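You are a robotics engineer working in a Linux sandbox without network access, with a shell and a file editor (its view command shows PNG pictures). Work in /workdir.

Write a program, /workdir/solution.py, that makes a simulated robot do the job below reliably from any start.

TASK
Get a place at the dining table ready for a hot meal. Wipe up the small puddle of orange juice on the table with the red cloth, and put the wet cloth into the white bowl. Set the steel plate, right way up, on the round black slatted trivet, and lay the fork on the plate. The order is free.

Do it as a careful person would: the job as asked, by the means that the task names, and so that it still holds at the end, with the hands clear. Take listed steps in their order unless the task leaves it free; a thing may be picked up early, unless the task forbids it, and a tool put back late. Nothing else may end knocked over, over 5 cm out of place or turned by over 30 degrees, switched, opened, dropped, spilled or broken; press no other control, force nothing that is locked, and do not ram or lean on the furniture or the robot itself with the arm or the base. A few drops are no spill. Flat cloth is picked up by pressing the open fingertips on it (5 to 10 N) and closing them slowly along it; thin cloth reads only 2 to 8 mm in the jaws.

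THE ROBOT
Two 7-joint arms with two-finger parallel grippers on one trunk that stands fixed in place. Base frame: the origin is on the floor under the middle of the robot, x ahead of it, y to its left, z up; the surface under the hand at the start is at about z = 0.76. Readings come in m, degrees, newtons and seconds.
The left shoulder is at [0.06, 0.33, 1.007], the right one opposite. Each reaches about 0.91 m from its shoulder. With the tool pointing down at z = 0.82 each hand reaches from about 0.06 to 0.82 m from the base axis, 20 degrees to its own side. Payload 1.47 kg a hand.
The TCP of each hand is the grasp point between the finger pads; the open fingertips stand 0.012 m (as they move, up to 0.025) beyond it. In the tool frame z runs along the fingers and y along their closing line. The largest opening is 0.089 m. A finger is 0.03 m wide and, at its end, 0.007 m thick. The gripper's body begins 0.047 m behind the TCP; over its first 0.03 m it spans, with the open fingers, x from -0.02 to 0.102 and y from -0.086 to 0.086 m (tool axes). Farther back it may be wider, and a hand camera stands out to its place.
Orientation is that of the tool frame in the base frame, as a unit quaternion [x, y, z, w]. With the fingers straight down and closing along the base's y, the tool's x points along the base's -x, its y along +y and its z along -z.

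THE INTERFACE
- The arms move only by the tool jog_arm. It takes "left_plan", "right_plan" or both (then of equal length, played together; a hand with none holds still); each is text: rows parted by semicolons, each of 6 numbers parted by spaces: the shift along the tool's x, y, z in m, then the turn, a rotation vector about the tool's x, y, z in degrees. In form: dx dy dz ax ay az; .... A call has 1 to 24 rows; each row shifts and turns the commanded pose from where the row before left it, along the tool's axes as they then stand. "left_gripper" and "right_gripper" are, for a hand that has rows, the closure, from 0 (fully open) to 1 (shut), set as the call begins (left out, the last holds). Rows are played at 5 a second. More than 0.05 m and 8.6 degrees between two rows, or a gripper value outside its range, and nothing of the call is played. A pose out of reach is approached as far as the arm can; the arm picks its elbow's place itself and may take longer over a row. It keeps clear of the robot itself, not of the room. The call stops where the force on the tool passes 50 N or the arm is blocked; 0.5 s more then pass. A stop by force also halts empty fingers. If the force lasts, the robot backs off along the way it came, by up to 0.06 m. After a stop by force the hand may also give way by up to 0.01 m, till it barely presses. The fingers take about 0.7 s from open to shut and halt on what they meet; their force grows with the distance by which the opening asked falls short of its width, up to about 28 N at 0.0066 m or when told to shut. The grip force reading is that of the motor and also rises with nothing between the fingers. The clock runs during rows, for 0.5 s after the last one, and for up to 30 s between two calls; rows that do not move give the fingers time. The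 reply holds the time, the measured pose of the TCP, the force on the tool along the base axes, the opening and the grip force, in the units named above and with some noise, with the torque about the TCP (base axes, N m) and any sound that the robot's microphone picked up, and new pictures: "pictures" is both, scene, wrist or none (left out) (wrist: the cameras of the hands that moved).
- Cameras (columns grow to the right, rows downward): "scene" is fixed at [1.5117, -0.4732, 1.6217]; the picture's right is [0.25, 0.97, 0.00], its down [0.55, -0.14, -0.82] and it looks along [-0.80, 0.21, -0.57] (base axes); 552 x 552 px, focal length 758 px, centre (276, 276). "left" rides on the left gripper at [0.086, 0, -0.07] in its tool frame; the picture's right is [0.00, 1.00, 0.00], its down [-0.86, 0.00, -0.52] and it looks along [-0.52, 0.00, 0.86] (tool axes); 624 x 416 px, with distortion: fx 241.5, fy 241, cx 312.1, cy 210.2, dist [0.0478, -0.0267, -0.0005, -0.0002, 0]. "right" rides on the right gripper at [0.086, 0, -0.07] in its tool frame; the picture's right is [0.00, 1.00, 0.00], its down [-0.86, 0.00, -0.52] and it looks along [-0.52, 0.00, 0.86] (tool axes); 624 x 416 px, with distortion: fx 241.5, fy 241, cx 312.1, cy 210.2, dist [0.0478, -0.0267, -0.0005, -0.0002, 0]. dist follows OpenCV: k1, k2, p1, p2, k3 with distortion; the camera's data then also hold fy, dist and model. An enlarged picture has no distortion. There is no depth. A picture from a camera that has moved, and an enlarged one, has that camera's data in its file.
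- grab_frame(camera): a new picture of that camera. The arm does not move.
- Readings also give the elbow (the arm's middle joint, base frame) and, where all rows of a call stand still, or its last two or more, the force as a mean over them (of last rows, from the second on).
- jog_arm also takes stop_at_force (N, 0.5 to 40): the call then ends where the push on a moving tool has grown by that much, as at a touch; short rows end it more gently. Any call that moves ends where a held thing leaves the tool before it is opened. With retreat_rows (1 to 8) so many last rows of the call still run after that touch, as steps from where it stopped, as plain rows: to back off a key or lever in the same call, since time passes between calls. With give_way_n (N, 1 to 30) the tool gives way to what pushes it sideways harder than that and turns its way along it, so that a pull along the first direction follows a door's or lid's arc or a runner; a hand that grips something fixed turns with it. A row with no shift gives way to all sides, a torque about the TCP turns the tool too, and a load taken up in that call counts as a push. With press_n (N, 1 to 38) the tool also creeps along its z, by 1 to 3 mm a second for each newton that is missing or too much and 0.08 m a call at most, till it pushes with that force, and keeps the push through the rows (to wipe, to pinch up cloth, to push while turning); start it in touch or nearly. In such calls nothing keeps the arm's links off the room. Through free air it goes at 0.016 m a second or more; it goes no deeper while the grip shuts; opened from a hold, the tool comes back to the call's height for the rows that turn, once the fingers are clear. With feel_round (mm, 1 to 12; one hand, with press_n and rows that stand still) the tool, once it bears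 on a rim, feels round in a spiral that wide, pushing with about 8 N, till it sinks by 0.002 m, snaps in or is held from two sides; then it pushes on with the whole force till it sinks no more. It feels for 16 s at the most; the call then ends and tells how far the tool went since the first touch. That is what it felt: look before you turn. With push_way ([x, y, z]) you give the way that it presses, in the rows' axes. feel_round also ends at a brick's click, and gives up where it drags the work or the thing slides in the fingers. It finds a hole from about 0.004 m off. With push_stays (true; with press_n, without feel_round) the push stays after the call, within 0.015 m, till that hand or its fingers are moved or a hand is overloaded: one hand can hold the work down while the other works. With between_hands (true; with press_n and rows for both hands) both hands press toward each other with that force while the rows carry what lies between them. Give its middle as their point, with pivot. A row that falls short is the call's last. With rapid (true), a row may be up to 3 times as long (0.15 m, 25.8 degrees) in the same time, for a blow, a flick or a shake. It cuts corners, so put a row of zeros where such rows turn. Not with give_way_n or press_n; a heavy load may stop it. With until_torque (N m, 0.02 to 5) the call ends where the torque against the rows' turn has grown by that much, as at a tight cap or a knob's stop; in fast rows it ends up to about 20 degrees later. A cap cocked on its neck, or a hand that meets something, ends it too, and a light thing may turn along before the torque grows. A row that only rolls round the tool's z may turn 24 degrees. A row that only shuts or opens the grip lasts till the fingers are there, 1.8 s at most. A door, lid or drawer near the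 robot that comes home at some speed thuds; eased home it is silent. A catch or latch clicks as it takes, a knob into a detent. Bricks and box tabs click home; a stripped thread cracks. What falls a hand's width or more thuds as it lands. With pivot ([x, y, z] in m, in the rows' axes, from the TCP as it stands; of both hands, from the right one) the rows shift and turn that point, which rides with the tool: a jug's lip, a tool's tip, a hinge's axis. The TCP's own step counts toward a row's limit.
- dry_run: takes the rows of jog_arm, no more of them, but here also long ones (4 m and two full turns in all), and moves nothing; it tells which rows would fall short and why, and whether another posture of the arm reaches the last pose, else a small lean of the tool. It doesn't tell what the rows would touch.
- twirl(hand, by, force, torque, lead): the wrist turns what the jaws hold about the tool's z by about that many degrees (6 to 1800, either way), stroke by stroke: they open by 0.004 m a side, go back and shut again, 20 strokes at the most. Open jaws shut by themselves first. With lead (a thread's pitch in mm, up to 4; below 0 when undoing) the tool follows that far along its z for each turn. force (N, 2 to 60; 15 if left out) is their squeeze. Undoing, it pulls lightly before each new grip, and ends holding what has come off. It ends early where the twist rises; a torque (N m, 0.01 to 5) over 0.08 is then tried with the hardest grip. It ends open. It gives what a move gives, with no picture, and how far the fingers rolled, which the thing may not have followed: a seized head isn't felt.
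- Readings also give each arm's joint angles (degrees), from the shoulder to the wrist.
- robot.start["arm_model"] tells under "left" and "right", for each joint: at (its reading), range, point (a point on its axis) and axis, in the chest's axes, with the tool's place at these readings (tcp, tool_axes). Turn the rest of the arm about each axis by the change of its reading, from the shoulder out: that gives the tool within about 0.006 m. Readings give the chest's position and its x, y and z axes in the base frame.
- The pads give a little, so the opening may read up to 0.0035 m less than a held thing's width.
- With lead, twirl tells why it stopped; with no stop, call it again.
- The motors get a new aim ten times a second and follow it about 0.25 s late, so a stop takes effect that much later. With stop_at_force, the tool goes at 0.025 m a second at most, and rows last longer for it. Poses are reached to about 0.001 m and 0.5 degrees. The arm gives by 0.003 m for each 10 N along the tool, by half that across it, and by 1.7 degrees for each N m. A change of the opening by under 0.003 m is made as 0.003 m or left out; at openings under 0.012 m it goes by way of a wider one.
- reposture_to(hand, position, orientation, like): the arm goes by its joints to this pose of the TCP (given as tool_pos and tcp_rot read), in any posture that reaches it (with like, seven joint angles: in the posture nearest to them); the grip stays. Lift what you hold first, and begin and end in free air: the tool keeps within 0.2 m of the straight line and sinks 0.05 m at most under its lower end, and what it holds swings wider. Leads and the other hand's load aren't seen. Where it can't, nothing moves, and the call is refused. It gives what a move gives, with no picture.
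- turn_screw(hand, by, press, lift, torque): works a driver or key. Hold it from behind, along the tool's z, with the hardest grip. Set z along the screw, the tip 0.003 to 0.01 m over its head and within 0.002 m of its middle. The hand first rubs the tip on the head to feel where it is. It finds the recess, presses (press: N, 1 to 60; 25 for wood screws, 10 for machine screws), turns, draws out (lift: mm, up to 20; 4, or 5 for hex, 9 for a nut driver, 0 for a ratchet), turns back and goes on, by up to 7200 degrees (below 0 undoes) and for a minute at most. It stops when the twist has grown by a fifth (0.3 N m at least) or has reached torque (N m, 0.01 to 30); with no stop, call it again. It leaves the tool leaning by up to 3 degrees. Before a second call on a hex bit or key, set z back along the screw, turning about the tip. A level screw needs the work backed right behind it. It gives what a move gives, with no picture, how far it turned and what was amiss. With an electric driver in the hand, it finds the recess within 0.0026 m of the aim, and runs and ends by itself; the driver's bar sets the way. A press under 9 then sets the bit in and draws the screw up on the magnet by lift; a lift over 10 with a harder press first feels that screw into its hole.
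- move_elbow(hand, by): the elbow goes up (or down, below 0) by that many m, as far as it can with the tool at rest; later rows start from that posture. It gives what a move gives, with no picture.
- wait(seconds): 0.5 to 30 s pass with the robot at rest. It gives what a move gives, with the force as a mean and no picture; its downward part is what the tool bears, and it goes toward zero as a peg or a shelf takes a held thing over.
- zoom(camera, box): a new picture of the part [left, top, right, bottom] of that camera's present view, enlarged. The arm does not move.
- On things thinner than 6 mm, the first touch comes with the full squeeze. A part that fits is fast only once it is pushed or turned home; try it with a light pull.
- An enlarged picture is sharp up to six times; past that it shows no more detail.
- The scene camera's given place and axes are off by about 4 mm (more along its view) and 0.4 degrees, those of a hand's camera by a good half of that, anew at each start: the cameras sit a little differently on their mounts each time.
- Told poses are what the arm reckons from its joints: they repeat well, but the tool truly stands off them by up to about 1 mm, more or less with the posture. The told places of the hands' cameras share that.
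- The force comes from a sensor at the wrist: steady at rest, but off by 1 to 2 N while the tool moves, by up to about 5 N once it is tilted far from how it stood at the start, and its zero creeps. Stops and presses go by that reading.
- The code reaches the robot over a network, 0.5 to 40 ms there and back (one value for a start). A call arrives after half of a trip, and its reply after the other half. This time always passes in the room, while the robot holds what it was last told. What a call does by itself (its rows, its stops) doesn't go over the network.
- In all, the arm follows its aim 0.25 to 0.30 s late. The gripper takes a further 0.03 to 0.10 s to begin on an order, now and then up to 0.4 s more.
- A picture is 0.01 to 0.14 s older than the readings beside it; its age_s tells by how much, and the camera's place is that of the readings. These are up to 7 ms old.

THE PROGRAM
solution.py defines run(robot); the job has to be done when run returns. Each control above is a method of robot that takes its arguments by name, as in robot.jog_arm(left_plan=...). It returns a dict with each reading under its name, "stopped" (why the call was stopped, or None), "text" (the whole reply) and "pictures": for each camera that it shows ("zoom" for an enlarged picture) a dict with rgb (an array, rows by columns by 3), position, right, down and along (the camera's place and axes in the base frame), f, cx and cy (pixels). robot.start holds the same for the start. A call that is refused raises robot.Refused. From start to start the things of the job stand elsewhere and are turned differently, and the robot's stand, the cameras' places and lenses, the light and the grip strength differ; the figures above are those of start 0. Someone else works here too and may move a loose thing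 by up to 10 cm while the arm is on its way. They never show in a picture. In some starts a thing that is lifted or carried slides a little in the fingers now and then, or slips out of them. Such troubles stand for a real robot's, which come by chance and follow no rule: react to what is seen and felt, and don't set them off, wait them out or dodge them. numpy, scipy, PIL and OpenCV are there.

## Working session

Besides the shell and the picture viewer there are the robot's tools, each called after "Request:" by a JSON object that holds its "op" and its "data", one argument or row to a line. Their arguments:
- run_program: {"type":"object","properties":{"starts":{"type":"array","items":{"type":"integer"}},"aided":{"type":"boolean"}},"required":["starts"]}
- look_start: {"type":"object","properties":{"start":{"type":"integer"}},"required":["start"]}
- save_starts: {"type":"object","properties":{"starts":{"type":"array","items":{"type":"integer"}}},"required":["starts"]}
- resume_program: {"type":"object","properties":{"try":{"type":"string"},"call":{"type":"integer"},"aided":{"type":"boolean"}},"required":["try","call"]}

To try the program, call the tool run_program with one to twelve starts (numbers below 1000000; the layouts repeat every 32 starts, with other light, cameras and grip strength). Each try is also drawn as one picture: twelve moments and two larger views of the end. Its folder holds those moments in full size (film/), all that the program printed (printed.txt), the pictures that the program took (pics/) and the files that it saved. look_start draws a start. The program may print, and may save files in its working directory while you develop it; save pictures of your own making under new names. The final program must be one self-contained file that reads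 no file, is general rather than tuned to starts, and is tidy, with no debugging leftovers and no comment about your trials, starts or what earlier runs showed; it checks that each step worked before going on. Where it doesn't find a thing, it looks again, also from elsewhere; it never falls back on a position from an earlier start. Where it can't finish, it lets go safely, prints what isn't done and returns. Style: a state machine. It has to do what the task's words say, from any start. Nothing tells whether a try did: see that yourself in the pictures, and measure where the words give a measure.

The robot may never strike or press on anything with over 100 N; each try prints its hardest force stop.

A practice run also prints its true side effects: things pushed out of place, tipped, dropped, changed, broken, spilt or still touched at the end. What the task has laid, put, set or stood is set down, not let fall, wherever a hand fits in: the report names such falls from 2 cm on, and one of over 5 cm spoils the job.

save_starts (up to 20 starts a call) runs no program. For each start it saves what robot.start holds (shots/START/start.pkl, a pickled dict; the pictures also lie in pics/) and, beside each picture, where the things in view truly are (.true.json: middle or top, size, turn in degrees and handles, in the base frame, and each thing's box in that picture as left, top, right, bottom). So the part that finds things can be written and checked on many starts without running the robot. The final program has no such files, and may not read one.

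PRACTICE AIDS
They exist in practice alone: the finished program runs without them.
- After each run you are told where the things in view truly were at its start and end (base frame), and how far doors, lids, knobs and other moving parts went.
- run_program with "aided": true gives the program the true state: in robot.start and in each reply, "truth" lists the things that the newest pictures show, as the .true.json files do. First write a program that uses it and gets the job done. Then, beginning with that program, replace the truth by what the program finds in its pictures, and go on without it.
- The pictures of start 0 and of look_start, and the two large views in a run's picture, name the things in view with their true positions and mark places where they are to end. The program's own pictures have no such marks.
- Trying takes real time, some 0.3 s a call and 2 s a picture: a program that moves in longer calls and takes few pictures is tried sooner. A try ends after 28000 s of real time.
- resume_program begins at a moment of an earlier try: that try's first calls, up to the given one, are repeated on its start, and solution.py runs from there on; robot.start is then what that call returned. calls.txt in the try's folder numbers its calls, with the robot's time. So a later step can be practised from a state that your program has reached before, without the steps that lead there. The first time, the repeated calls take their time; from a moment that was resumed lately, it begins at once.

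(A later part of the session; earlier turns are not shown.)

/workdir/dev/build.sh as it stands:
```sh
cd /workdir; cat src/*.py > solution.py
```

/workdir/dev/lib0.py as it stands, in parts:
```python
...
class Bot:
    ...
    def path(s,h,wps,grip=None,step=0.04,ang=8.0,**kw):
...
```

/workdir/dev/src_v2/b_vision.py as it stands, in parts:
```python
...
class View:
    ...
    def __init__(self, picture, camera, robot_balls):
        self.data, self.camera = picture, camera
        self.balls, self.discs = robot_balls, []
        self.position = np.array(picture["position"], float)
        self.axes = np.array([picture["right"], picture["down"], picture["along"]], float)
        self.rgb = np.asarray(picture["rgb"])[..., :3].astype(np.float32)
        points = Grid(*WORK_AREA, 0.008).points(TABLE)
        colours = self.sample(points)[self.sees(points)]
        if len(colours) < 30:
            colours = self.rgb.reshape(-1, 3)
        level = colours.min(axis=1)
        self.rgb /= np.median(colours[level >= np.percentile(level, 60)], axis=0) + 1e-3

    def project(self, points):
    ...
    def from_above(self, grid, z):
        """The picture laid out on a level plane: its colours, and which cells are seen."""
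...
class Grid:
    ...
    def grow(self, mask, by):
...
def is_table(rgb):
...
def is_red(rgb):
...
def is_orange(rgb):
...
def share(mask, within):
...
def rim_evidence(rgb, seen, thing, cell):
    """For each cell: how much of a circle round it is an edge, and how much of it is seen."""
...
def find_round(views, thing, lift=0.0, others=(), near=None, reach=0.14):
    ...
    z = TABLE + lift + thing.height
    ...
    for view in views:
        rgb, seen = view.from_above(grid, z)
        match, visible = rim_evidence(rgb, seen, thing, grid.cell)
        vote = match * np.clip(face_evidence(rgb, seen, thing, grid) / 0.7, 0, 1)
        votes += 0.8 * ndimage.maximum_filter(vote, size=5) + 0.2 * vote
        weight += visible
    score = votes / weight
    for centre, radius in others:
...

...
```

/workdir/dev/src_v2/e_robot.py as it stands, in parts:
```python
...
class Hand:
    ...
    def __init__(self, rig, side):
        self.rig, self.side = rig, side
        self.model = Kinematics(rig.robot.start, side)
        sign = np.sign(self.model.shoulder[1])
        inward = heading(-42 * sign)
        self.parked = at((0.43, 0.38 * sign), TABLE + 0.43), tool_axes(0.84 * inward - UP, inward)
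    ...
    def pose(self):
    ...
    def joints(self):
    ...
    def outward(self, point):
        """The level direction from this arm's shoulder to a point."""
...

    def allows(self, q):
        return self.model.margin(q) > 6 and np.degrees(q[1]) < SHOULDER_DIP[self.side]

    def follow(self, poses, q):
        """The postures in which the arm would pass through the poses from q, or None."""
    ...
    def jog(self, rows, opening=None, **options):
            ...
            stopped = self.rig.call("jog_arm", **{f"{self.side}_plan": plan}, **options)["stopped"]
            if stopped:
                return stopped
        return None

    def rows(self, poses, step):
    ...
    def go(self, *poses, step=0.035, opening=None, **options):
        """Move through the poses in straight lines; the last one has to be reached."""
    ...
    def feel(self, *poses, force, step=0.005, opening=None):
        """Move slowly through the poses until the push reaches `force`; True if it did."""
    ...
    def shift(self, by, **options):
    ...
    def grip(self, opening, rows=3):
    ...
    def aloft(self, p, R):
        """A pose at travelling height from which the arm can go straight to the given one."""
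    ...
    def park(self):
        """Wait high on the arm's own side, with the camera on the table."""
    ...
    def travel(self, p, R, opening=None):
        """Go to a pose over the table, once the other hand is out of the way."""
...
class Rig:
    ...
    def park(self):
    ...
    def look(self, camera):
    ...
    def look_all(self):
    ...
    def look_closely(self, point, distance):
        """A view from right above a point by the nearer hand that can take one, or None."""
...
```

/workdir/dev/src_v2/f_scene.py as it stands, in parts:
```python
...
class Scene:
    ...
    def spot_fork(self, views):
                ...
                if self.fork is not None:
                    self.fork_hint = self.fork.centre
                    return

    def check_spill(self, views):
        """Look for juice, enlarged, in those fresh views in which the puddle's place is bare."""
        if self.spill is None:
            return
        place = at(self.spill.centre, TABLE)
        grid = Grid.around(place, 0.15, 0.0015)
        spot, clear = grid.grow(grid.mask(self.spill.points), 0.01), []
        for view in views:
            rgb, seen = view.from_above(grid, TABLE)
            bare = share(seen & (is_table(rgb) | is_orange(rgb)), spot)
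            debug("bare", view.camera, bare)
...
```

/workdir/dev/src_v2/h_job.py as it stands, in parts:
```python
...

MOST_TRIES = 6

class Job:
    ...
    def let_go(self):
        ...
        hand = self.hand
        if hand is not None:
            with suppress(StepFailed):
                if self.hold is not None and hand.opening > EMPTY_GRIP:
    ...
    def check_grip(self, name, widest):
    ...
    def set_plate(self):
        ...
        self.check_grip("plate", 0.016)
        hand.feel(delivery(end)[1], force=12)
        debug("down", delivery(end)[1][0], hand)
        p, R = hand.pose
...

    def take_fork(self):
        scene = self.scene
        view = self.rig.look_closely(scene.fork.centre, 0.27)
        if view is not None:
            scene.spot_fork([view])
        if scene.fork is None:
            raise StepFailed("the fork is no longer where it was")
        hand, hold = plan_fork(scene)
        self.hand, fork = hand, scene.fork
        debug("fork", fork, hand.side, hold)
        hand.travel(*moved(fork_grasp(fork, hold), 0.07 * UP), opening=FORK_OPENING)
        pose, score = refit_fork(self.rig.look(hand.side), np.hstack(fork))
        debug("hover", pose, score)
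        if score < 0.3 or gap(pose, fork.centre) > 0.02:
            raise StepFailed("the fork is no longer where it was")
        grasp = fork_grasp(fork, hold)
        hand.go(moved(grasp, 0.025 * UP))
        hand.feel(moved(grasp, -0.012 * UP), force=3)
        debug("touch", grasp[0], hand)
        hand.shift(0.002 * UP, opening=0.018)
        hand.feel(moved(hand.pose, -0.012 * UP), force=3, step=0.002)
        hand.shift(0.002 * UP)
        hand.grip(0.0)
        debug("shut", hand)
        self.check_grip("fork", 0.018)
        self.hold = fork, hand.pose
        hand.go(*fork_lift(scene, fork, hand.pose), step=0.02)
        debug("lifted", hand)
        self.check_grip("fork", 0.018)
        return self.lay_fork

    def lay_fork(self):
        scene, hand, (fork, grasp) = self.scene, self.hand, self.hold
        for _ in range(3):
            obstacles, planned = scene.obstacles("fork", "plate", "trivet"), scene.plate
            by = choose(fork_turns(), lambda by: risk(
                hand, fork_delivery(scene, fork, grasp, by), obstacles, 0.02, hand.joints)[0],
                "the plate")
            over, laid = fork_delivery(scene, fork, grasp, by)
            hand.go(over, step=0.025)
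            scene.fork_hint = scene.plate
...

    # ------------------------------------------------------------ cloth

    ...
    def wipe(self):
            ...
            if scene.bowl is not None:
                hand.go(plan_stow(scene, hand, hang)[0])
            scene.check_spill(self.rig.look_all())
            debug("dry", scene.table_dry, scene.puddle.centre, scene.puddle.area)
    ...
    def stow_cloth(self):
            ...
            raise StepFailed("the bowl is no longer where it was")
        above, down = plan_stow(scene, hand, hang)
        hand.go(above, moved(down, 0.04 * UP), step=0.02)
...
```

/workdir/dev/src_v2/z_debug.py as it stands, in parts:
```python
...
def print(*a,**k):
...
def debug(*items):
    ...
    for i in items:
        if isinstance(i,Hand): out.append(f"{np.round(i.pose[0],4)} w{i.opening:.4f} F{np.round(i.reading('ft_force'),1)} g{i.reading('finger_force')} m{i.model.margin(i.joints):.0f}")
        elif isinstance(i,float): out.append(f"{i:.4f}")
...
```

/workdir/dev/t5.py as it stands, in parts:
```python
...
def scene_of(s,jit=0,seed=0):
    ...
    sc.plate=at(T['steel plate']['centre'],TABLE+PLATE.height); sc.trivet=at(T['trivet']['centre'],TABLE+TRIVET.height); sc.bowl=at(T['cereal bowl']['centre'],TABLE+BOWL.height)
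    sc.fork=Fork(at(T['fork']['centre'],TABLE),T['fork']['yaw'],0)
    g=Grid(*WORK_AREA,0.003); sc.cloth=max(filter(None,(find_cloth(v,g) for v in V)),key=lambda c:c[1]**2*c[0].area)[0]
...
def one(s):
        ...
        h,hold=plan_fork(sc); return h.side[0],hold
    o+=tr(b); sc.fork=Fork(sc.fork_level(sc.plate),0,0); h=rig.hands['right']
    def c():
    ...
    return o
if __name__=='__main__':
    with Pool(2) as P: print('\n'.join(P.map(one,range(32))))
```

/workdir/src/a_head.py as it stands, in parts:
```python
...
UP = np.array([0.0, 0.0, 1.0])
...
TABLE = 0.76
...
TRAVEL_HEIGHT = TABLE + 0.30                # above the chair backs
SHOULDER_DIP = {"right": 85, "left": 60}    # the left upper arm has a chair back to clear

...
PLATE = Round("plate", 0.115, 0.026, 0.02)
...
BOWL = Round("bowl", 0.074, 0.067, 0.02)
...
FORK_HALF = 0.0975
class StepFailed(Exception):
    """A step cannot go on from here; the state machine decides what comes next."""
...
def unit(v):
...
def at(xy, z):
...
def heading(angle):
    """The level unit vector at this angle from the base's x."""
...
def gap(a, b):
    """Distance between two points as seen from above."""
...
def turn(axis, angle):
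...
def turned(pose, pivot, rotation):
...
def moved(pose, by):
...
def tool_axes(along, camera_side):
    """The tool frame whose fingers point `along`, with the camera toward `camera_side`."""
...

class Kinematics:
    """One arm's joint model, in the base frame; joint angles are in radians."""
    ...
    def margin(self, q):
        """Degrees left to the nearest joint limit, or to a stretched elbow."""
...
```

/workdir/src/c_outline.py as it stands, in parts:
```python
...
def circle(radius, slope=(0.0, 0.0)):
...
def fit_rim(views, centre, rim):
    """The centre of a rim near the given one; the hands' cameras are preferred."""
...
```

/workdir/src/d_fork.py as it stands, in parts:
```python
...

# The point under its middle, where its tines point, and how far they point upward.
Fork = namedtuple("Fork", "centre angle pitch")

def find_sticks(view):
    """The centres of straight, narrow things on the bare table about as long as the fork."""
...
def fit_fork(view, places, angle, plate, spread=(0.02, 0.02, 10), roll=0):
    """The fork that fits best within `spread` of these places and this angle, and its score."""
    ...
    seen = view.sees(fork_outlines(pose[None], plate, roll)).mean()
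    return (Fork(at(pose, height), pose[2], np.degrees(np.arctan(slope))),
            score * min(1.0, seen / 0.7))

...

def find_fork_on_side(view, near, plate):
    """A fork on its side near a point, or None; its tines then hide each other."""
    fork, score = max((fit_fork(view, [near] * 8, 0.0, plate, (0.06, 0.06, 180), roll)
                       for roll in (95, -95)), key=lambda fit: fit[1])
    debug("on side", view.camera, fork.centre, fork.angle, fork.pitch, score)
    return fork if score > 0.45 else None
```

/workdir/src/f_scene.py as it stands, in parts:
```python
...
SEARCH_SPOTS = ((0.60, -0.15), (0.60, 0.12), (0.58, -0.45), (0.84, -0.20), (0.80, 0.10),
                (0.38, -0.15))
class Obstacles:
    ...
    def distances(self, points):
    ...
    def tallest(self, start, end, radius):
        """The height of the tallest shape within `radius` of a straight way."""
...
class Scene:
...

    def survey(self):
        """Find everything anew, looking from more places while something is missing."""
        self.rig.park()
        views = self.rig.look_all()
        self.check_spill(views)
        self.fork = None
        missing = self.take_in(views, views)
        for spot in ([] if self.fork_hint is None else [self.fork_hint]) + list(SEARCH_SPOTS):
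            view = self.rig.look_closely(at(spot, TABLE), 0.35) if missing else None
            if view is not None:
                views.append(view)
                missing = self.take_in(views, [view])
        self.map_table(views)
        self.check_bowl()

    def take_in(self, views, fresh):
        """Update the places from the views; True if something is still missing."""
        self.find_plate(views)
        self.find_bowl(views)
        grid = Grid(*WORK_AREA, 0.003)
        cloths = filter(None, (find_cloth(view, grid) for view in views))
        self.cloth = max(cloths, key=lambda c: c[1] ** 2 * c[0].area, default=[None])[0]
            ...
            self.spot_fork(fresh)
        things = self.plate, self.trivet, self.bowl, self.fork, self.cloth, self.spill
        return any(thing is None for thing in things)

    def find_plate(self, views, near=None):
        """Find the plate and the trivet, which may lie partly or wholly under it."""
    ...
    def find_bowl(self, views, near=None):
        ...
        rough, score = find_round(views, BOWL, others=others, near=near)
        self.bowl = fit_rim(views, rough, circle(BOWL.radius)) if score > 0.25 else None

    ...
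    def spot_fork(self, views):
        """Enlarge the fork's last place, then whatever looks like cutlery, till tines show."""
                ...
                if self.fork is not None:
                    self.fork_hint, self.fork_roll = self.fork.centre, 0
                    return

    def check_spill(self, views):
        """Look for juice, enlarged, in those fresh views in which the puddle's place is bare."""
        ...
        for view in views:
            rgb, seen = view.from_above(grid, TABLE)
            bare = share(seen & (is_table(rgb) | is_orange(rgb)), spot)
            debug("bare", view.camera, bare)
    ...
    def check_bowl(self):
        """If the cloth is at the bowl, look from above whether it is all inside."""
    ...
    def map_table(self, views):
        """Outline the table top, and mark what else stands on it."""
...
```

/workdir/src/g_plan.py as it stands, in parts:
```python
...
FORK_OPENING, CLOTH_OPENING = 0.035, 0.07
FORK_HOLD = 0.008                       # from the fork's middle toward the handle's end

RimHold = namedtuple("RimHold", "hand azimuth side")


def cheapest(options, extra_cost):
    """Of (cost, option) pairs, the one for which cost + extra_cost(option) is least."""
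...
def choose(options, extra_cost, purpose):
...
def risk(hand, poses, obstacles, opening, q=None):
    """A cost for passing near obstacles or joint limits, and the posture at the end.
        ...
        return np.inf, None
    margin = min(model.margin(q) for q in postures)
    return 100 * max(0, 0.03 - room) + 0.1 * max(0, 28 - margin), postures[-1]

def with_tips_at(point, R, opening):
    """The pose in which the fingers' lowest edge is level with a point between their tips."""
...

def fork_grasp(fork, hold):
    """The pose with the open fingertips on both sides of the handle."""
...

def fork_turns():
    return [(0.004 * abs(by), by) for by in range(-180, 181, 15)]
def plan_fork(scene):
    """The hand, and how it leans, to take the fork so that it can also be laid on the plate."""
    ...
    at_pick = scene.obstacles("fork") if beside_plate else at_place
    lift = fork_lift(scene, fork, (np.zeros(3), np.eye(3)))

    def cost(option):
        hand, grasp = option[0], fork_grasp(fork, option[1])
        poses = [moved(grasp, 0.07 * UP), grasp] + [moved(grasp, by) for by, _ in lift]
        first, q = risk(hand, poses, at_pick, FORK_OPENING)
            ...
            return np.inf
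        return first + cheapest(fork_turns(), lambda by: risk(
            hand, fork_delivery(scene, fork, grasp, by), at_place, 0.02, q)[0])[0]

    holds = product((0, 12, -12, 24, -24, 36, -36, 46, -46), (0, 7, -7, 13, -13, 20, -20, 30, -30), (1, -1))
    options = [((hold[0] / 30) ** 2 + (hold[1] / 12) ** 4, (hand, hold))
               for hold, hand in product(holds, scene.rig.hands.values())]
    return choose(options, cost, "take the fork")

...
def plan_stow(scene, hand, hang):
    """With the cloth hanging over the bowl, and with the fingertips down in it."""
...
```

```bash
cd /workdir && cat > dev/ed.py <<'E'
def sub(f,a,b,n=1):
    s=open(f).read(); assert s.count(a)>=1,(f,a); open(f,'w').write(s.replace(a,b,n))
def cut(f,a,b,new):
    s=open(f).read(); i=s.index(a); j=s.index(b,i) if b else len(s); open(f,'w').write(s[:i]+new+s[j:])
E
python - <<'E'
exec(open('dev/ed.py').read())
F='src/d_fork.py'
sub(F,'''# The point under its middle, where its tines point, and how far they point upward.
Fork = namedtuple("Fork", "centre angle pitch")''','''# The point under its middle, where its tines point, how far they point upward, and how far
# it is rolled onto its side.
Fork = namedtuple("Fork", "centre angle pitch roll")''')
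sub(F,'np.degrees(np.arctan(slope))),\n','np.degrees(np.arctan(slope)), roll),\n')
cut(F,'def find_fork_on_side',None,'''def find_fork_on_side(view, near, plate):
    """A fork on its side, where its tines hide each other, right at a point; or None."""
    fork, score = max((fit_fork(view, [near] * 6, 0.0, plate, (0.03, 0.03, 180), roll)
                       for roll in (95, -95)), key=lambda fit: fit[1])
    debug("on side", view.camera, fork.centre, fork.angle, fork.pitch, score)
    return fork if score > 0.4 else None
''')
F='src/f_scene.py'
sub(F,'''self.fork_hint, self.fork_roll = self.fork.centre, 0
                    return
''','''self.fork_hint = self.fork.centre
                    return

    def inspect_fork(self):
        """Look from close above at the fork's last place, where it may also lie on its side."""
        view = self.rig.look_closely(self.fork_hint, 0.27)
        if view is None:
            return
        self.spot_fork([view])
        for place in [] if self.fork else [*find_sticks(view), self.plate]:
            if place is not None and gap(place, self.fork_hint) < 0.12:
                self.fork = self.fork or find_fork_on_side(view, place, self.plate)
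''')
cut(F,'    def survey','    def take_in','''    def survey(self):
        """Find everything anew, looking from more places while something is missing."""
        self.rig.park()
        views = self.rig.look_all()
        self.check_spill(views)
        self.fork = None
        self.take_in(views, views)
        if self.fork is None and self.fork_hint is not None:
            self.inspect_fork()
        for spot in SEARCH_SPOTS:
            things = self.plate, self.trivet, self.bowl, self.fork, self.cloth, self.spill
            if all(thing is not None for thing in things):
                break
            view = self.rig.look_closely(at(spot, TABLE), 0.35)
            if view is not None:
                views.append(view)
                self.take_in(views, [view])
        self.map_table(views)
        self.check_bowl()

''')
sub(F,'''"""Update the places from the views; True if something is still missing."""''','''"""Update the places from the views; only the fresh ones can be enlarged."""''')
sub(F,'''        things = self.plate, self.trivet, self.bowl, self.fork, self.cloth, self.spill
        return any(thing is None for thing in things)
''','')
# bowl: cloth hides the rim; overexposed views count less
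F='src/b_vision.py'
sub(F,'''        self.rgb /= np.median(colours[level >= np.percentile(level, 60)], axis=0) + 1e-3
''','''        white = np.median(colours[level >= np.percentile(level, 60)], axis=0)
        self.rgb /= white + 1e-3
        self.trust = 0.4 if white.min() > 250 else 1.0      # overexposure hides pale things
''')
sub(F,'''        match, visible = rim_evidence(rgb, seen, thing, grid.cell)
''','''        match, visible = rim_evidence(rgb, seen & ~grid.grow(is_red(rgb), 0.003), thing, grid.cell)
''')
sub(F,'''        votes += 0.8 * ndimage.maximum_filter(vote, size=5) + 0.2 * vote
        weight += visible''','''        votes += view.trust * (0.8 * ndimage.maximum_filter(vote, size=5) + 0.2 * vote)
        weight += view.trust * visible''')
# arm
F='src/a_head.py'
sub(F,'"left": 60}','"left": 50}')
F='src/e_robot.py'
sub(F,'''        self.model = Kinematics(rig.robot.start, side)
''','''        self.model = Kinematics(rig.robot.start, side)
        self.deepest_dip = SHOULDER_DIP[side]
''')
sub(F,'np.degrees(q[1]) < SHOULDER_DIP[self.side]','np.degrees(q[1]) < self.deepest_dip')
sub(F,'''            if stopped:
                return stopped
        return None
''','''            if stopped and "upper arm" in stopped:
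                self.deepest_dip = min(self.deepest_dip, np.degrees(self.joints[1]) - 5)
            if stopped:
                return stopped
        return None
''')
# planner
F='src/g_plan.py'
cut(F,'def fork_grasp','def fork_turns','''def fork_axes(fork):
    return turn(UP, fork.angle) @ turn((0, -1, 0), fork.pitch)


def carrying(grasp, start, end):
    """The pose that takes a fork, grasped where it lay at the start, to another place."""
    swing = fork_axes(end) @ fork_axes(start).T
    return moved(turned(grasp, start.centre, swing), end.centre - start.centre)


def fork_grasp(fork, hold):
    """The pose with the open fingertips on both sides of the handle."""
    pitch, roll, flip = hold
    along, across, up = fork_axes(fork).T
    R = turn(along, roll) @ turn(across, pitch) @ tool_axes(-up, flip * along)
    p, _ = with_tips_at(np.zeros(3), fork_axes(fork).T @ R, FORK_OPENING)
    return fork.centre + fork_axes(fork) @ p - FORK_HOLD * along, R


def fork_lift(scene, fork):
    """The fork's way, low over the table, to a place higher than the plate's rim."""
    high = scene.plate[2] + 0.02
    if gap(fork.centre, scene.plate) < PLATE.radius + FORK_HALF and fork.centre[2] > TABLE:
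        return [fork._replace(centre=at(fork.centre, max(high, fork.centre[2] + 0.02)), pitch=0)]
    away = unit(at(fork.centre - scene.plate, 0.0))
    beside = scene.plate + (PLATE.radius + FORK_HALF + 0.02) * away
    others = scene.obstacles("plate", "trivet", "fork", "chair")
    low = TABLE + 0.014 + others.tallest(fork.centre, beside, 0.05)
    places = at(fork.centre, low), at(beside, low), at(beside, max(low, high))
    return [fork._replace(centre=place) for place in places]


def fork_delivery(scene, fork, by):
    """The fork over the plate, turned by an angle, and on it with its tines dipped."""
    angle = fork.angle + by
    middle = scene.plate - 0.013 * heading(angle)
    return (fork._replace(centre=middle + 0.02 * UP, angle=angle, pitch=0),
            fork._replace(centre=middle - 0.017 * UP, angle=angle, pitch=-9))


''')
sub(F,'''    lift = fork_lift(scene, fork, (np.zeros(3), np.eye(3)))
''','''    lift = fork_lift(scene, fork)
''')
sub(F,'''[moved(grasp, by) for by, _ in lift]''','''[carrying(grasp, fork, f) for f in lift]''')
sub(F,'''        return first + cheapest(fork_turns(), lambda by: risk(
            hand, fork_delivery(scene, fork, grasp, by), at_place, 0.02, q)[0])[0]
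''','''        return first + cheapest(fork_turns(), lambda by: risk(
            hand, [carrying(grasp, fork, f) for f in fork_delivery(scene, fork, by)],
            at_place, 0.02, q)[0])[0]
''')
sub(F,'''    margin = min(model.margin(q) for q in postures)
    return 100 * max(0, 0.03 - room) + 0.1 * max(0, 28 - margin), postures[-1]''','''    margin = min(min(model.margin(q), 22 + hand.deepest_dip - np.degrees(q[1])) for q in postures)
    return 100 * max(0, 0.03 - room) + 0.1 * max(0, 28 - margin), postures[-1]''')
F='src/h_job.py'
cut(F,'    def take_fork','    # ------------------------------------------------------------ cloth','''    def take_fork(self):
        scene = self.scene
        scene.inspect_fork()
        if scene.fork is None:
            raise StepFailed("the fork is no longer where it was")
        hand, hold = plan_fork(scene)
        self.hand, fork = hand, scene.fork
        debug("fork", fork, hand.side, hold)
        grasp = fork_grasp(fork, hold)
        hand.travel(*moved(grasp, 0.07 * UP), opening=FORK_OPENING)
        seen, score = fit_fork(self.rig.look(hand.side), [fork.centre], fork.angle, scene.plate,
                               roll=fork.roll)
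        debug("hover", seen, score)
        if score < 0.25 or gap(seen.centre, fork.centre) > 0.025:
            raise StepFailed("the fork is no longer where it was")
        hand.go(moved(grasp, 0.025 * UP))
        hand.feel(moved(grasp, -0.012 * UP), force=3)
        debug("touch", grasp[0], hand)
        hand.shift(0.002 * UP, opening=0.018)
        hand.feel(moved(grasp, -0.012 * UP), force=3, step=0.002)
        hand.shift(0.002 * UP)
        hand.grip(0.0)
        debug("shut", hand)
        self.check_grip("fork", 0.018)
        self.hold = ForkHold(fork, hand.pose)
        hand.go(*[carrying(self.hold.grasp, fork, f) for f in fork_lift(scene, fork)], step=0.02)
        debug("lifted", hand)
        self.check_grip("fork", 0.018)
        return self.lay_fork

    def lay_fork(self):
        """Bring the fork over the plate, see that the plate is still there, and lay it down."""
        scene, hand, (fork, grasp) = self.scene, self.hand, self.hold

        def delivery(by):
            return [carrying(grasp, fork, f) for f in fork_delivery(scene, fork, by)]

        for _ in range(3):
            obstacles, planned = scene.obstacles("fork", "plate", "trivet"), scene.plate
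            over, laid = delivery(choose(fork_turns(), lambda by: risk(
                hand, delivery(by), obstacles, 0.02, hand.joints)[0], "the plate"))
            hand.go(over, step=0.025)
            self.check_grip("fork", 0.018)
            scene.find_plate(self.rig.look_all(), near=planned)
            debug("plate", planned, scene.plate)
            if scene.plate is None:
                raise StepFailed("the plate is no longer where it was")
            if gap(scene.plate, planned) < 0.012:
                break
        hand.feel(moved(laid, 0.015 * UP), moved(laid, -0.02 * UP), force=3)
        debug("laid", laid[0], hand)
        hand.grip(0.022)
        scene.fork_hint, self.hold = scene.plate, None
        hand.shift(0.05 * UP, step=0.015)
        return self.survey

''')
sub('src/g_plan.py','''RimHold = namedtuple("RimHold", "hand azimuth side")
''','''RimHold = namedtuple("RimHold", "hand azimuth side")
ForkHold = namedtuple("ForkHold", "fork grasp")
''')
sub(F,'''        if hand is not None:
            with suppress''','''        if isinstance(self.hold, ForkHold):
            self.scene.fork_hint = at(hand.pose[0], TABLE)
        if hand is not None:
            with suppress''')
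sub(F,'''        hand.feel(delivery(end)[1], force=12)
''','''        if not hand.feel(moved(delivery(end)[1], -0.003 * UP), force=12):
            raise StepFailed("the plate has not met the trivet")
''')
sub(F,'MOST_TRIES = 6','MOST_TRIES = 8')
cut(F,'''        hand.go(plan_stow(scene, hand, hang)[0])
        scene.find_bowl''','        above, down =','''        above, planned = plan_stow(scene, hand, hang)[0], scene.bowl
        for back in (0.0, 0.08):
            hand.go(moved(above, -back * hand.outward(planned)))
            scene.find_bowl(self.rig.look_all(), near=planned)
            debug("bowl", scene.bowl)
            if scene.bowl is not None:
                break
        else:
            raise StepFailed("the bowl is no longer where it was")
''')
sub('src/f_scene.py','''            rgb, seen = view.from_above(grid, TABLE)
            bare = share(seen & (is_table(rgb) | is_orange(rgb)), spot)''','''            rgb, seen = view.from_above(grid, TABLE)
            bare = share(seen & (rgb.mean(axis=-1) > 0.5) & ~is_red(rgb), spot)''')
sub('src/f_scene.py','''        self.bowl = fit_rim(views, rough, circle(BOWL.radius)) if''','''        debug("rough bowl", rough, score)
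        self.bowl = fit_rim(views, rough, circle(BOWL.radius)) if''')
sub('src/z_debug.py',''' m{i.model.margin(i.joints):.0f}"''',''' m{i.model.margin(i.joints):.0f} q{np.degrees(i.joints[:3]).round()}"''')
E
sed -i "s/T\['fork'\]\['yaw'\],0)/T['fork']['yaw'],0,0)/; s/sc.fork=Fork(sc.fork_level(sc.plate),0,0)/sc.fork=Fork(sc.plate,0,0,0)/" dev/t5.py
sed -i "s#^for f in sorted(glob.glob('/workdir/src/\*.py')):.*#for f in sorted(glob.glob('/workdir/src/[a-h]*.py')): exec(compile(open(f).read(),f,'exec'))\ndef debug(*a): pass#" dev/common.py
sh dev/build.sh; cd /workdir; time python dev/t5.py | cut -c1-130
```

```text
  0 ('r', -48, 1, 0.836) 0.9s | ('r', (0, 0, -1)) 0.1s | (0, 0.003, 10, -178, 0) 0.1s | 
  1 ('r', -84, 1, 0.836) 0.1s | ('l', (0, 7, -1)) 1.8s | (36, 0.042, 22, 160, 0) 0.3s | 
  2 ('r', -96, 1, 0.836) 0.4s | ('r', (46, 0, -1)) 3.2s | (36, 0.042, 22, 115, 0) 0.3s | 
  3 ('r', -84, 1, 0.836) 0.2s | ('l', (-12, 0, 1)) 1.5s | (36, 0.041, 22, 160, 0) 0.3s | 
  4 ('r', -84, 1, 0.836) 0.1s | ('r', (0, 7, -1)) 1.5s | (36, 0.04, 22, 116, 0) 0.4s | 
  5 ('r', -60, -1, 0.836) 3.0s | ('r', (0, 0, -1)) 0.1s | (0, 0.002, 10, -177, 0) 0.1s | 
  6 ('r', -84, 1, 0.836) 0.2s | ('r', (0, -7, -1)) 2.3s | (28, 0.04, 22, -158, 0) 0.2s | 
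  7 ('r', -84, 1, 0.841) 0.1s | ('l', (12, 0, 1)) 0.6s | (36, 0.041, 22, 119, 0) 0.4s | 
  8 ('r', -84, 1, 0.836) 0.1s | ('l', (0, 0, 1)) 0.5s | (36, 0.039, 22, 115, 0) 0.3s | 
  9 ('r', -84, 1, 0.836) 0.1s | ('l', (-24, 0, 1)) 1.2s | (36, 0.043, 22, 115, 0) 0.3s | 
 10 ('r', -72, -1, 0.841) 0.3s | ('l', (-12, 0, -1)) 1.2s | (36, 0.041, 22, 119, 0) 0.3s | 
 11 ('r', -84, 1, 0.879) 0.1s | ('l', (-12, 0, -1)) 1.3s | (36, 0.04, 22, 118, 0) 0.4s | 
 12 ('r', -84, 1, 0.836) 0.1s | ('r', (-24, 0, 1)) 2.4s | (36, 0.039, 22, 115, 0) 0.3s | 
 13 ('r', -72, -1, 0.841) 0.3s | ('l', (-12, 0, -1)) 1.5s | (36, 0.041, 22, 160, 0) 0.3s | 
 14 ('r', -84, 1, 0.879) 0.1s | ('l', (24, 0, -1)) 1.2s | (36, 0.04, 22, 162, 0) 0.3s | 
 15 ('r', -84, 1, 0.836) 0.1s | ('r', (0, 0, 1)) 0.2s | (36, 0.039, 22, 115, 0) 0.3s | 
 16 ('r', -24, -1, 0.836) 1.5s | ('r', (0, 0, -1)) 0.1s | (0, 0.001, 10, -178, 0) 0.1s | 
 17 ('r', -84, 1, 0.836) 0.1s | FAIL 3.2s | (36, 0.04, 22, 119, 0) 0.3s | 
 18 ('r', -48, 1, 0.879) 1.4s | ('r', (0, 0, 1)) 0.0s | (0, 0.001, 10, -177, 0) 0.1s | 
 19 ('r', -84, 1, 0.836) 0.1s | ('l', (12, 7, -1)) 2.6s | (36, 0.039, 22, 116, 0) 0.4s | 
 20 ('r', -84, 1, 0.879) 0.1s | ('r', (0, 0, 1)) 0.0s | (28, 0.04, 22, 160, 0) 0.3s | 
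 21 ('r', -36, 1, 0.836) 2.1s | ('r', (0, 0, 1)) 0.0s | (0, 0.001, 10, -178, 0) 0.1s | 
 22 ('r', -84, 1, 0.836) 0.1s | ('l', (-12, 7, 1)) 1.3s | (36, 0.039, 22, 160, 0) 0.3s | 
 23 ('r', -84, 1, 0.836) 0.1s | ('r', (0, -7, -1)) 0.7s | (36, 0.039, 22, -158, 0) 0.2s | 
 24 ('r', -84, 1, 0.836) 0.1s | ('r', (0, 0, 1)) 0.0s | (36, 0.04, 22, 161, 0) 0.3s | 
 25 ('r', -84, 1, 0.836) 0.1s | ('l', (0, 7, 1)) 0.3s | (36, 0.043, 22, 161, 0) 0.3s | 
 26 ('r', -84, 1, 0.836) 0.1s | ('r', (0, 0, 1)) 0.0s | (36, 0.043, 22, 161, 0) 0.3s | 
 27 ('r', -72, -1, 0.836) 0.3s | ('l', (-12, -7, 1)) 1.4s | (44, 0.015, 22, -159, 0) 0.2s | 
 28 ('r', -24, 1, 0.836) 0.7s | ('r', (0, 0, -1)) 0.1s | (0, 0.002, 10, -177, 0) 0.1s | 
 29 ('r', -84, 1, 0.836) 0.1s | ('l', (0, 7, 1)) 1.5s | (36, 0.04, 22, 115, 0) 0.3s | 
 30 ('r', -348, -1, 0.836) 1.9s | ('r', (0, 0, 1)) 0.0s | (0, 0.002, 10, -178, 0) 0.1s | 
 31 ('r', -84, 1, 0.836) 0.1s | ('r', (36, 0, -1)) 2.0s | (28, 0.04, 22, -157, 0) 0.2s | 
real	0m41.306s
user	1m12.449s
sys	0m1.698s
```

```bash
cd /workdir && cat > dev/t13.py <<'E'
import sys; sys.path.insert(0,'dev')
from t5 import *
rig,sc=scene_of(17); sc.plate=at(sc.trivet,0.803); L=rig.hands['left']; L.deepest_dip=80
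fork=sc.fork; at_pick=sc.obstacles('fork'); at_place=sc.obstacles("fork", "plate", "trivet")
for hold in product((24,30,36,46,55),(0,7,-7,13,-13),(1,-1)):
    g=fork_grasp(fork,hold); poses=[moved(g,0.07*UP),g]+[carrying(g,fork,f) for f in fork_lift(sc,fork)]
    hi,q=L.aloft(*poses[0])
    qs=q is not None and L.follow(poses,q)
    if not qs: print(hold,'no',hi); continue
    c,q=risk(L,poses,at_pick,FORK_OPENING)
    c2=q is not None and cheapest(fork_turns(), lambda by: risk(L,[carrying(g, fork, f) for f in fork_delivery(sc, fork, by)],at_place, 0.02, q)[0])
    print(hold,round(max(np.degrees(q[1]) for q in qs),1),round(min(L.model.margin(q) for q in qs)),round(c,2),c2)
E
python dev/t13.py | grep -v " no "
```

```text
(24, 0, 1) 57.9 25 1.7 (0.3, -75)
(24, 0, -1) 57.9 36 0.0 (0.3, -75)
(24, 7, 1) 60.9 25 1.31 (0.24, -60)
(24, 7, -1) 60.9 29 0.32 (0.24, -60)
(24, -7, 1) 55.4 22 2.17 (0.36, -90)
(24, -7, -1) 55.4 26 0.18 (0.48, 120)
(24, 13, 1) 64.5 21 1.98 (0.18, -45)
(24, 13, -1) 64.5 21 1.98 (0.18, -45)
(24, -13, 1) 53.9 13 3.25 (0.42, -105)
(24, -13, -1) 53.9 34 0.0 (0.42, 105)
(30, 0, 1) 55.4 27 2.43 (np.float64(0.6306311916945658), -60)
(30, 0, -1) 55.4 33 0.0 (np.float64(0.27403142108921597), -60)
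(30, 7, 1) 57.5 25 2.34 (np.float64(0.3372154728580449), -60)
(30, 7, -1) 57.5 25 0.28 (0.24, -60)
(30, -7, 1) 53.4 25 2.94 (np.float64(0.3874566259283921), -75)
(30, -7, -1) 53.4 39 0.0 (0.66, 165)
(30, 13, 1) 59.9 30 1.57 (0.18, -45)
(30, 13, -1) 59.9 36 0.0 (0.18, -45)
(30, -13, 1) 52.2 23 3.22 (0.42, -105)
(30, -13, -1) 52.2 44 0.0 (0.42, -105)
(36, 0, 1) 54.5 32 inf False
(36, 0, -1) 54.5 43 0.0 (0.36, -90)
(36, 7, 1) 56.0 32 2.63 (np.float64(1.6263755322292976), -60)
(36, 7, -1) 56.0 38 0.0 (0.24, -60)
(36, -7, 1) 52.8 30 inf False
(36, -7, -1) 52.8 43 0.0 (0.48, -120)
(36, 13, 1) 57.8 32 2.56 (np.float64(1.3907021312369487), -45)
(36, 13, -1) 57.8 34 0.0 (0.18, -45)
(36, -13, 1) 51.8 28 inf False
(36, -13, -1) 51.8 41 0.0 (np.float64(1.4272440622563514), -150)
(46, 0, 1) 57.2 42 inf False
(46, 0, -1) 57.2 42 0.26 (np.float64(0.4148925423586859), -90)
(46, 7, 1) 57.3 43 inf False
(46, 7, -1) 57.3 46 0.0 (0.3, -75)
(46, -7, 1) 56.2 39 inf False
(46, -7, -1) 56.2 39 0.54 (0.54, -135)
(46, 13, 1) 57.9 43 inf False
(46, 13, -1) 57.9 49 0.0 (0.24, -60)
(46, -13, 1) 55.1 37 inf False
(46, -13, -1) 55.2 37 0.75 (np.float64(3.87581150872465), -135)
(55, 0, 1) 75.8 40 inf False
(55, 0, -1) 75.9 40 inf False
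(55, -7, 1) 67.8 37 inf False
(55, -7, -1) 67.8 37 2.7 (np.float64(2.0006070899703445), -135)
(55, -13, 1) 66.4 36 inf False
(55, -13, -1) 66.4 36 2.32 (inf, None)
```

```bash
cd /workdir && python - <<'E'
exec(open('dev/ed.py').read())
sub('src/a_head.py','"left": 50}','"left": 54}')
F='src/e_robot.py'
sub(F,'''    def allows(self, q):
        return self.model.margin(q) > 6 and np.degrees(q[1]) < self.deepest_dip
''','''    def allows(self, q):
        return self.model.margin(q) > 6 and dip(q) < self.deepest_dip
''')
sub(F,'np.degrees(self.joints[1]) - 5)','dip(self.joints) - 3)')
sub('src/g_plan.py','22 + hand.deepest_dip - np.degrees(q[1]))','20 + hand.deepest_dip - dip(q))')
sub('src/a_head.py','''class Kinematics:''','''def dip(q):
    """How far the upper arm leans forward, as seen from the robot's side."""
    return np.degrees(np.arctan2(np.sin(q[1]) * np.cos(q[0]), np.cos(q[1])))


class Kinematics:''')
F='src/g_plan.py'
sub(F,'''FORK_HOLD = 0.008                       # from the fork's middle toward the handle's end
''','''FORK_SPOTS = {-0.008: 0.0, -0.04: 1.5, -0.075: 4.0, 0.05: 5.0}   # from its middle: their cost
''')
sub(F,'pitch, roll, flip = hold','spot, pitch, roll, flip = hold')
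sub(F,'- FORK_HOLD * along, R','+ spot * along, R')
cut(F,'    holds = product((0, 12','    return choose(options, cost, "take the fork")','''    holds = product(FORK_SPOTS, (0, 12, -12, 24, -24, 34, -34, 44, -44),
                    (0, 7, -7, 13, -13, 22, -22, 32, -32), (1, -1))
    options = [(FORK_SPOTS[hold[0]] + (hold[1] / 30) ** 2 + (hold[2] / 12) ** 4, (hand, hold))
               for hold, hand in product(holds, scene.rig.hands.values())]
''')
E
cat > dev/t14.py <<'E'
import sys; sys.path.insert(0,'dev')
from t5 import *
def one(s):
    rig,sc=scene_of(s); sc.plate=at(sc.trivet,0.803); f0=sc.fork; o=[]
    rnd=np.random.default_rng(s)
    for k in range(3):
        for _ in range(50):
            f=f0 if k==0 else f0._replace(centre=f0.centre+rnd.uniform(0.05,0.1)*heading(rnd.uniform(0,360)),angle=f0.angle+rnd.uniform(-20,20))
            line=f.centre+np.linspace(-0.1,0.1,9)[:,None]*heading(f.angle)
            if k==0 or min(d.min() for h,d in sc.obstacles('fork').distances(line))>0.02: break
        sc.fork=f; t0=time.time()
        try: h,hold=plan_fork(sc); r=h.side[0]+str(hold).replace(' ','')
        except StepFailed: r='FAIL'
        o.append(f'{f.centre[:2].round(2)} {f.angle:.0f} {r} {time.time()-t0:.0f}s')
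    return f'{s} '+' | '.join(o)
if __name__=='__main__':
    with Pool(2) as P: print('\n'.join(P.map(one,range(32))))
E
time python dev/t14.py
```

```text
0 [ 0.62 -0.15] -118 r(-0.008,0,0,-1) 0s | [ 0.61 -0.07] -136 r(-0.008,0,0,-1) 0s | [ 0.64 -0.2 ] -101 r(-0.008,0,0,1) 0s
1 [0.65 0.1 ] 170 l(-0.008,0,-7,-1) 2s | [0.72 0.08] 156 l(-0.008,12,-7,-1) 2s | [0.62 0.19] 167 l(-0.008,-12,0,-1) 1s
2 [0.77 0.14] -125 l(-0.008,24,7,1) 3s | [0.72 0.11] -116 l(-0.008,12,7,1) 1s | [0.82 0.16] -134 r(0.05,44,-7,-1) 10s
3 [0.67 0.15] -90 l(-0.008,12,0,1) 1s | [0.67 0.2 ] -78 l(-0.008,12,0,1) 1s | [0.71 0.21] -81 l(-0.008,12,7,1) 1s
4 [0.59 0.06] 178 l(-0.008,-12,0,-1) 1s | [0.5  0.05] 197 r(-0.008,-12,0,-1) 1s | [0.55 0.02] 173 r(-0.008,0,7,-1) 1s
5 [ 0.53 -0.16] -139 r(-0.008,0,0,-1) 0s | [ 0.56 -0.24] -138 r(-0.008,0,0,-1) 0s | [ 0.59 -0.14] -144 r(-0.008,0,0,-1) 0s
6 [0.62 0.05] -171 l(-0.008,0,-7,1) 1s | [0.69 0.04] -166 l(-0.008,12,0,1) 2s | [0.67 0.06] -157 l(-0.008,12,0,1) 1s
7 [0.57 0.17] -13 l(-0.008,12,0,1) 1s | [0.64 0.12] -2 l(-0.008,0,7,1) 1s | [0.59 0.12] -1 r(-0.008,0,7,1) 0s
8 [0.67 0.15] -90 l(-0.008,0,0,1) 0s | [0.73 0.08] -94 l(-0.008,-12,7,-1) 2s | [0.62 0.2 ] -106 l(-0.008,0,-7,1) 0s
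9 [0.76 0.11] -24 l(-0.008,-24,0,1) 1s | [0.74 0.2 ] -20 l(-0.008,-12,7,1) 3s | [0.75 0.02] -7 r(-0.008,-12,7,1) 2s
10 [0.57 0.15] -165 l(-0.008,-12,0,-1) 1s | [0.6  0.25] -152 l(-0.008,0,-7,-1) 1s | [0.62 0.08] -168 l(-0.008,0,-7,1) 1s
11 [0.59 0.14] -172 l(-0.008,-12,0,-1) 1s | [0.62 0.18] -155 l(-0.008,-12,0,-1) 1s | [0.63 0.18] -154 l(-0.008,-12,0,-1) 1s
12 [0.73 0.06] 4 l(-0.008,-12,-7,1) 2s | [0.79 0.04] -8 r(-0.008,-34,7,1) 3s | [0.69 0.11] -7 l(-0.008,0,7,1) 1s
13 [0.58 0.1 ] -164 l(-0.008,-12,0,-1) 1s | [0.64 0.03] -152 r(-0.008,0,-7,-1) 2s | [0.64 0.13] -146 l(-0.008,0,-7,1) 1s
14 [0.74 0.1 ] 160 l(-0.008,24,0,-1) 1s | [0.68 0.17] 168 l(-0.008,0,-7,-1) 1s | [0.68 0.02] 162 l(-0.008,12,0,-1) 1s
15 [ 0.6  -0.04] -89 r(-0.008,0,0,1) 0s | [ 0.56 -0.06] -103 l(-0.008,0,-7,1) 1s | [0.56 0.03] -91 r(-0.008,0,0,1) 0s
16 [ 0.66 -0.16] 140 r(-0.008,0,0,-1) 0s | [ 0.62 -0.21] 121 r(-0.008,0,0,-1) 0s | [ 0.72 -0.23] 122 r(-0.008,0,0,-1) 0s
17 [0.81 0.17] 144 l(-0.008,34,-7,-1) 3s | [0.86 0.25] 146 l(0.05,24,-7,-1) 5s | [0.82 0.24] 139 l(-0.008,34,-13,-1) 3s
18 [ 0.57 -0.17] 76 r(-0.008,0,0,1) 0s | [ 0.56 -0.24] 67 r(-0.008,0,0,1) 0s | [ 0.63 -0.18] 79 r(-0.008,0,0,1) 0s
19 [0.71 0.09] 176 l(-0.008,12,0,-1) 1s | [0.77 0.05] 167 l(-0.008,24,0,-1) 3s | [0.69 0.14] 185 l(-0.008,12,-7,-1) 2s
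20 [0.62 0.02] 86 r(-0.008,0,0,1) 0s | [0.55 0.04] 71 r(-0.008,0,0,1) 0s | [0.55 0.06] 69 r(-0.008,0,0,1) 0s
21 [ 0.61 -0.21] 48 r(-0.008,0,0,1) 0s | [ 0.54 -0.26] 56 r(-0.008,0,0,1) 0s | [ 0.57 -0.25] 67 r(-0.008,0,0,1) 0s
22 [0.73 0.12] -22 l(-0.008,-12,7,1) 1s | [0.75 0.18] -38 l(-0.008,-12,7,1) 3s | [0.65 0.14] -2 l(-0.008,0,7,1) 0s
23 [ 0.6 -0. ] -111 r(-0.008,0,-7,-1) 1s | [ 0.55 -0.07] -126 l(-0.008,0,-7,1) 1s | [ 0.57 -0.05] -97 l(-0.008,0,-7,1) 1s
24 [0.58 0.09] 109 r(-0.008,0,0,1) 0s | [0.66 0.14] 119 l(-0.008,-12,-7,-1) 2s | [ 0.56 -0.  ] 105 r(-0.008,0,0,1) 0s
25 [0.62 0.14] 3 l(-0.008,0,7,1) 0s | [0.68 0.14] -8 l(-0.008,0,7,1) 0s | [0.69 0.14] -9 l(-0.008,0,7,1) 0s
26 [ 0.63 -0.06] 92 r(-0.008,0,0,1) 0s | [0.64 0.02] 75 r(-0.008,0,0,1) 0s | [0.67 0.01] 94 r(-0.008,-12,0,1) 1s
27 [0.71 0.1 ] 10 l(-0.008,-12,0,1) 2s | [0.67 0.17] -5 l(-0.008,0,0,1) 0s | [0.77 0.07] 22 r(-0.008,-24,7,1) 2s
28 [ 0.74 -0.28] 126 r(-0.008,0,0,-1) 0s | [ 0.81 -0.34] 137 r(-0.008,24,0,-1) 1s | [ 0.79 -0.26] 119 r(-0.008,12,-7,1) 1s
29 [0.72 0.14] -96 l(-0.008,0,7,1) 1s | [0.67 0.14] -95 l(-0.008,0,0,-1) 0s | [0.76 0.18] -115 l(-0.008,12,7,1) 1s
30 [ 0.54 -0.23] 34 r(-0.008,0,0,1) 0s | [ 0.48 -0.2 ] 18 r(-0.008,0,0,1) 0s | [ 0.56 -0.31] 49 r(-0.008,0,0,1) 0s
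31 [0.78 0.06] -150 r(-0.008,34,-7,-1) 3s | [0.86 0.09] -143 r(0.05,44,-7,-1) 7s | [ 0.74 -0.01] -168 r(-0.008,24,0,-1) 2s
real	1m8.684s
user	2m3.185s
sys	0m1.412s
```

```bash
cd /workdir && sh dev/build.sh && python -m pyflakes solution.py 2>/dev/null | head
```

```text
(no output)
```

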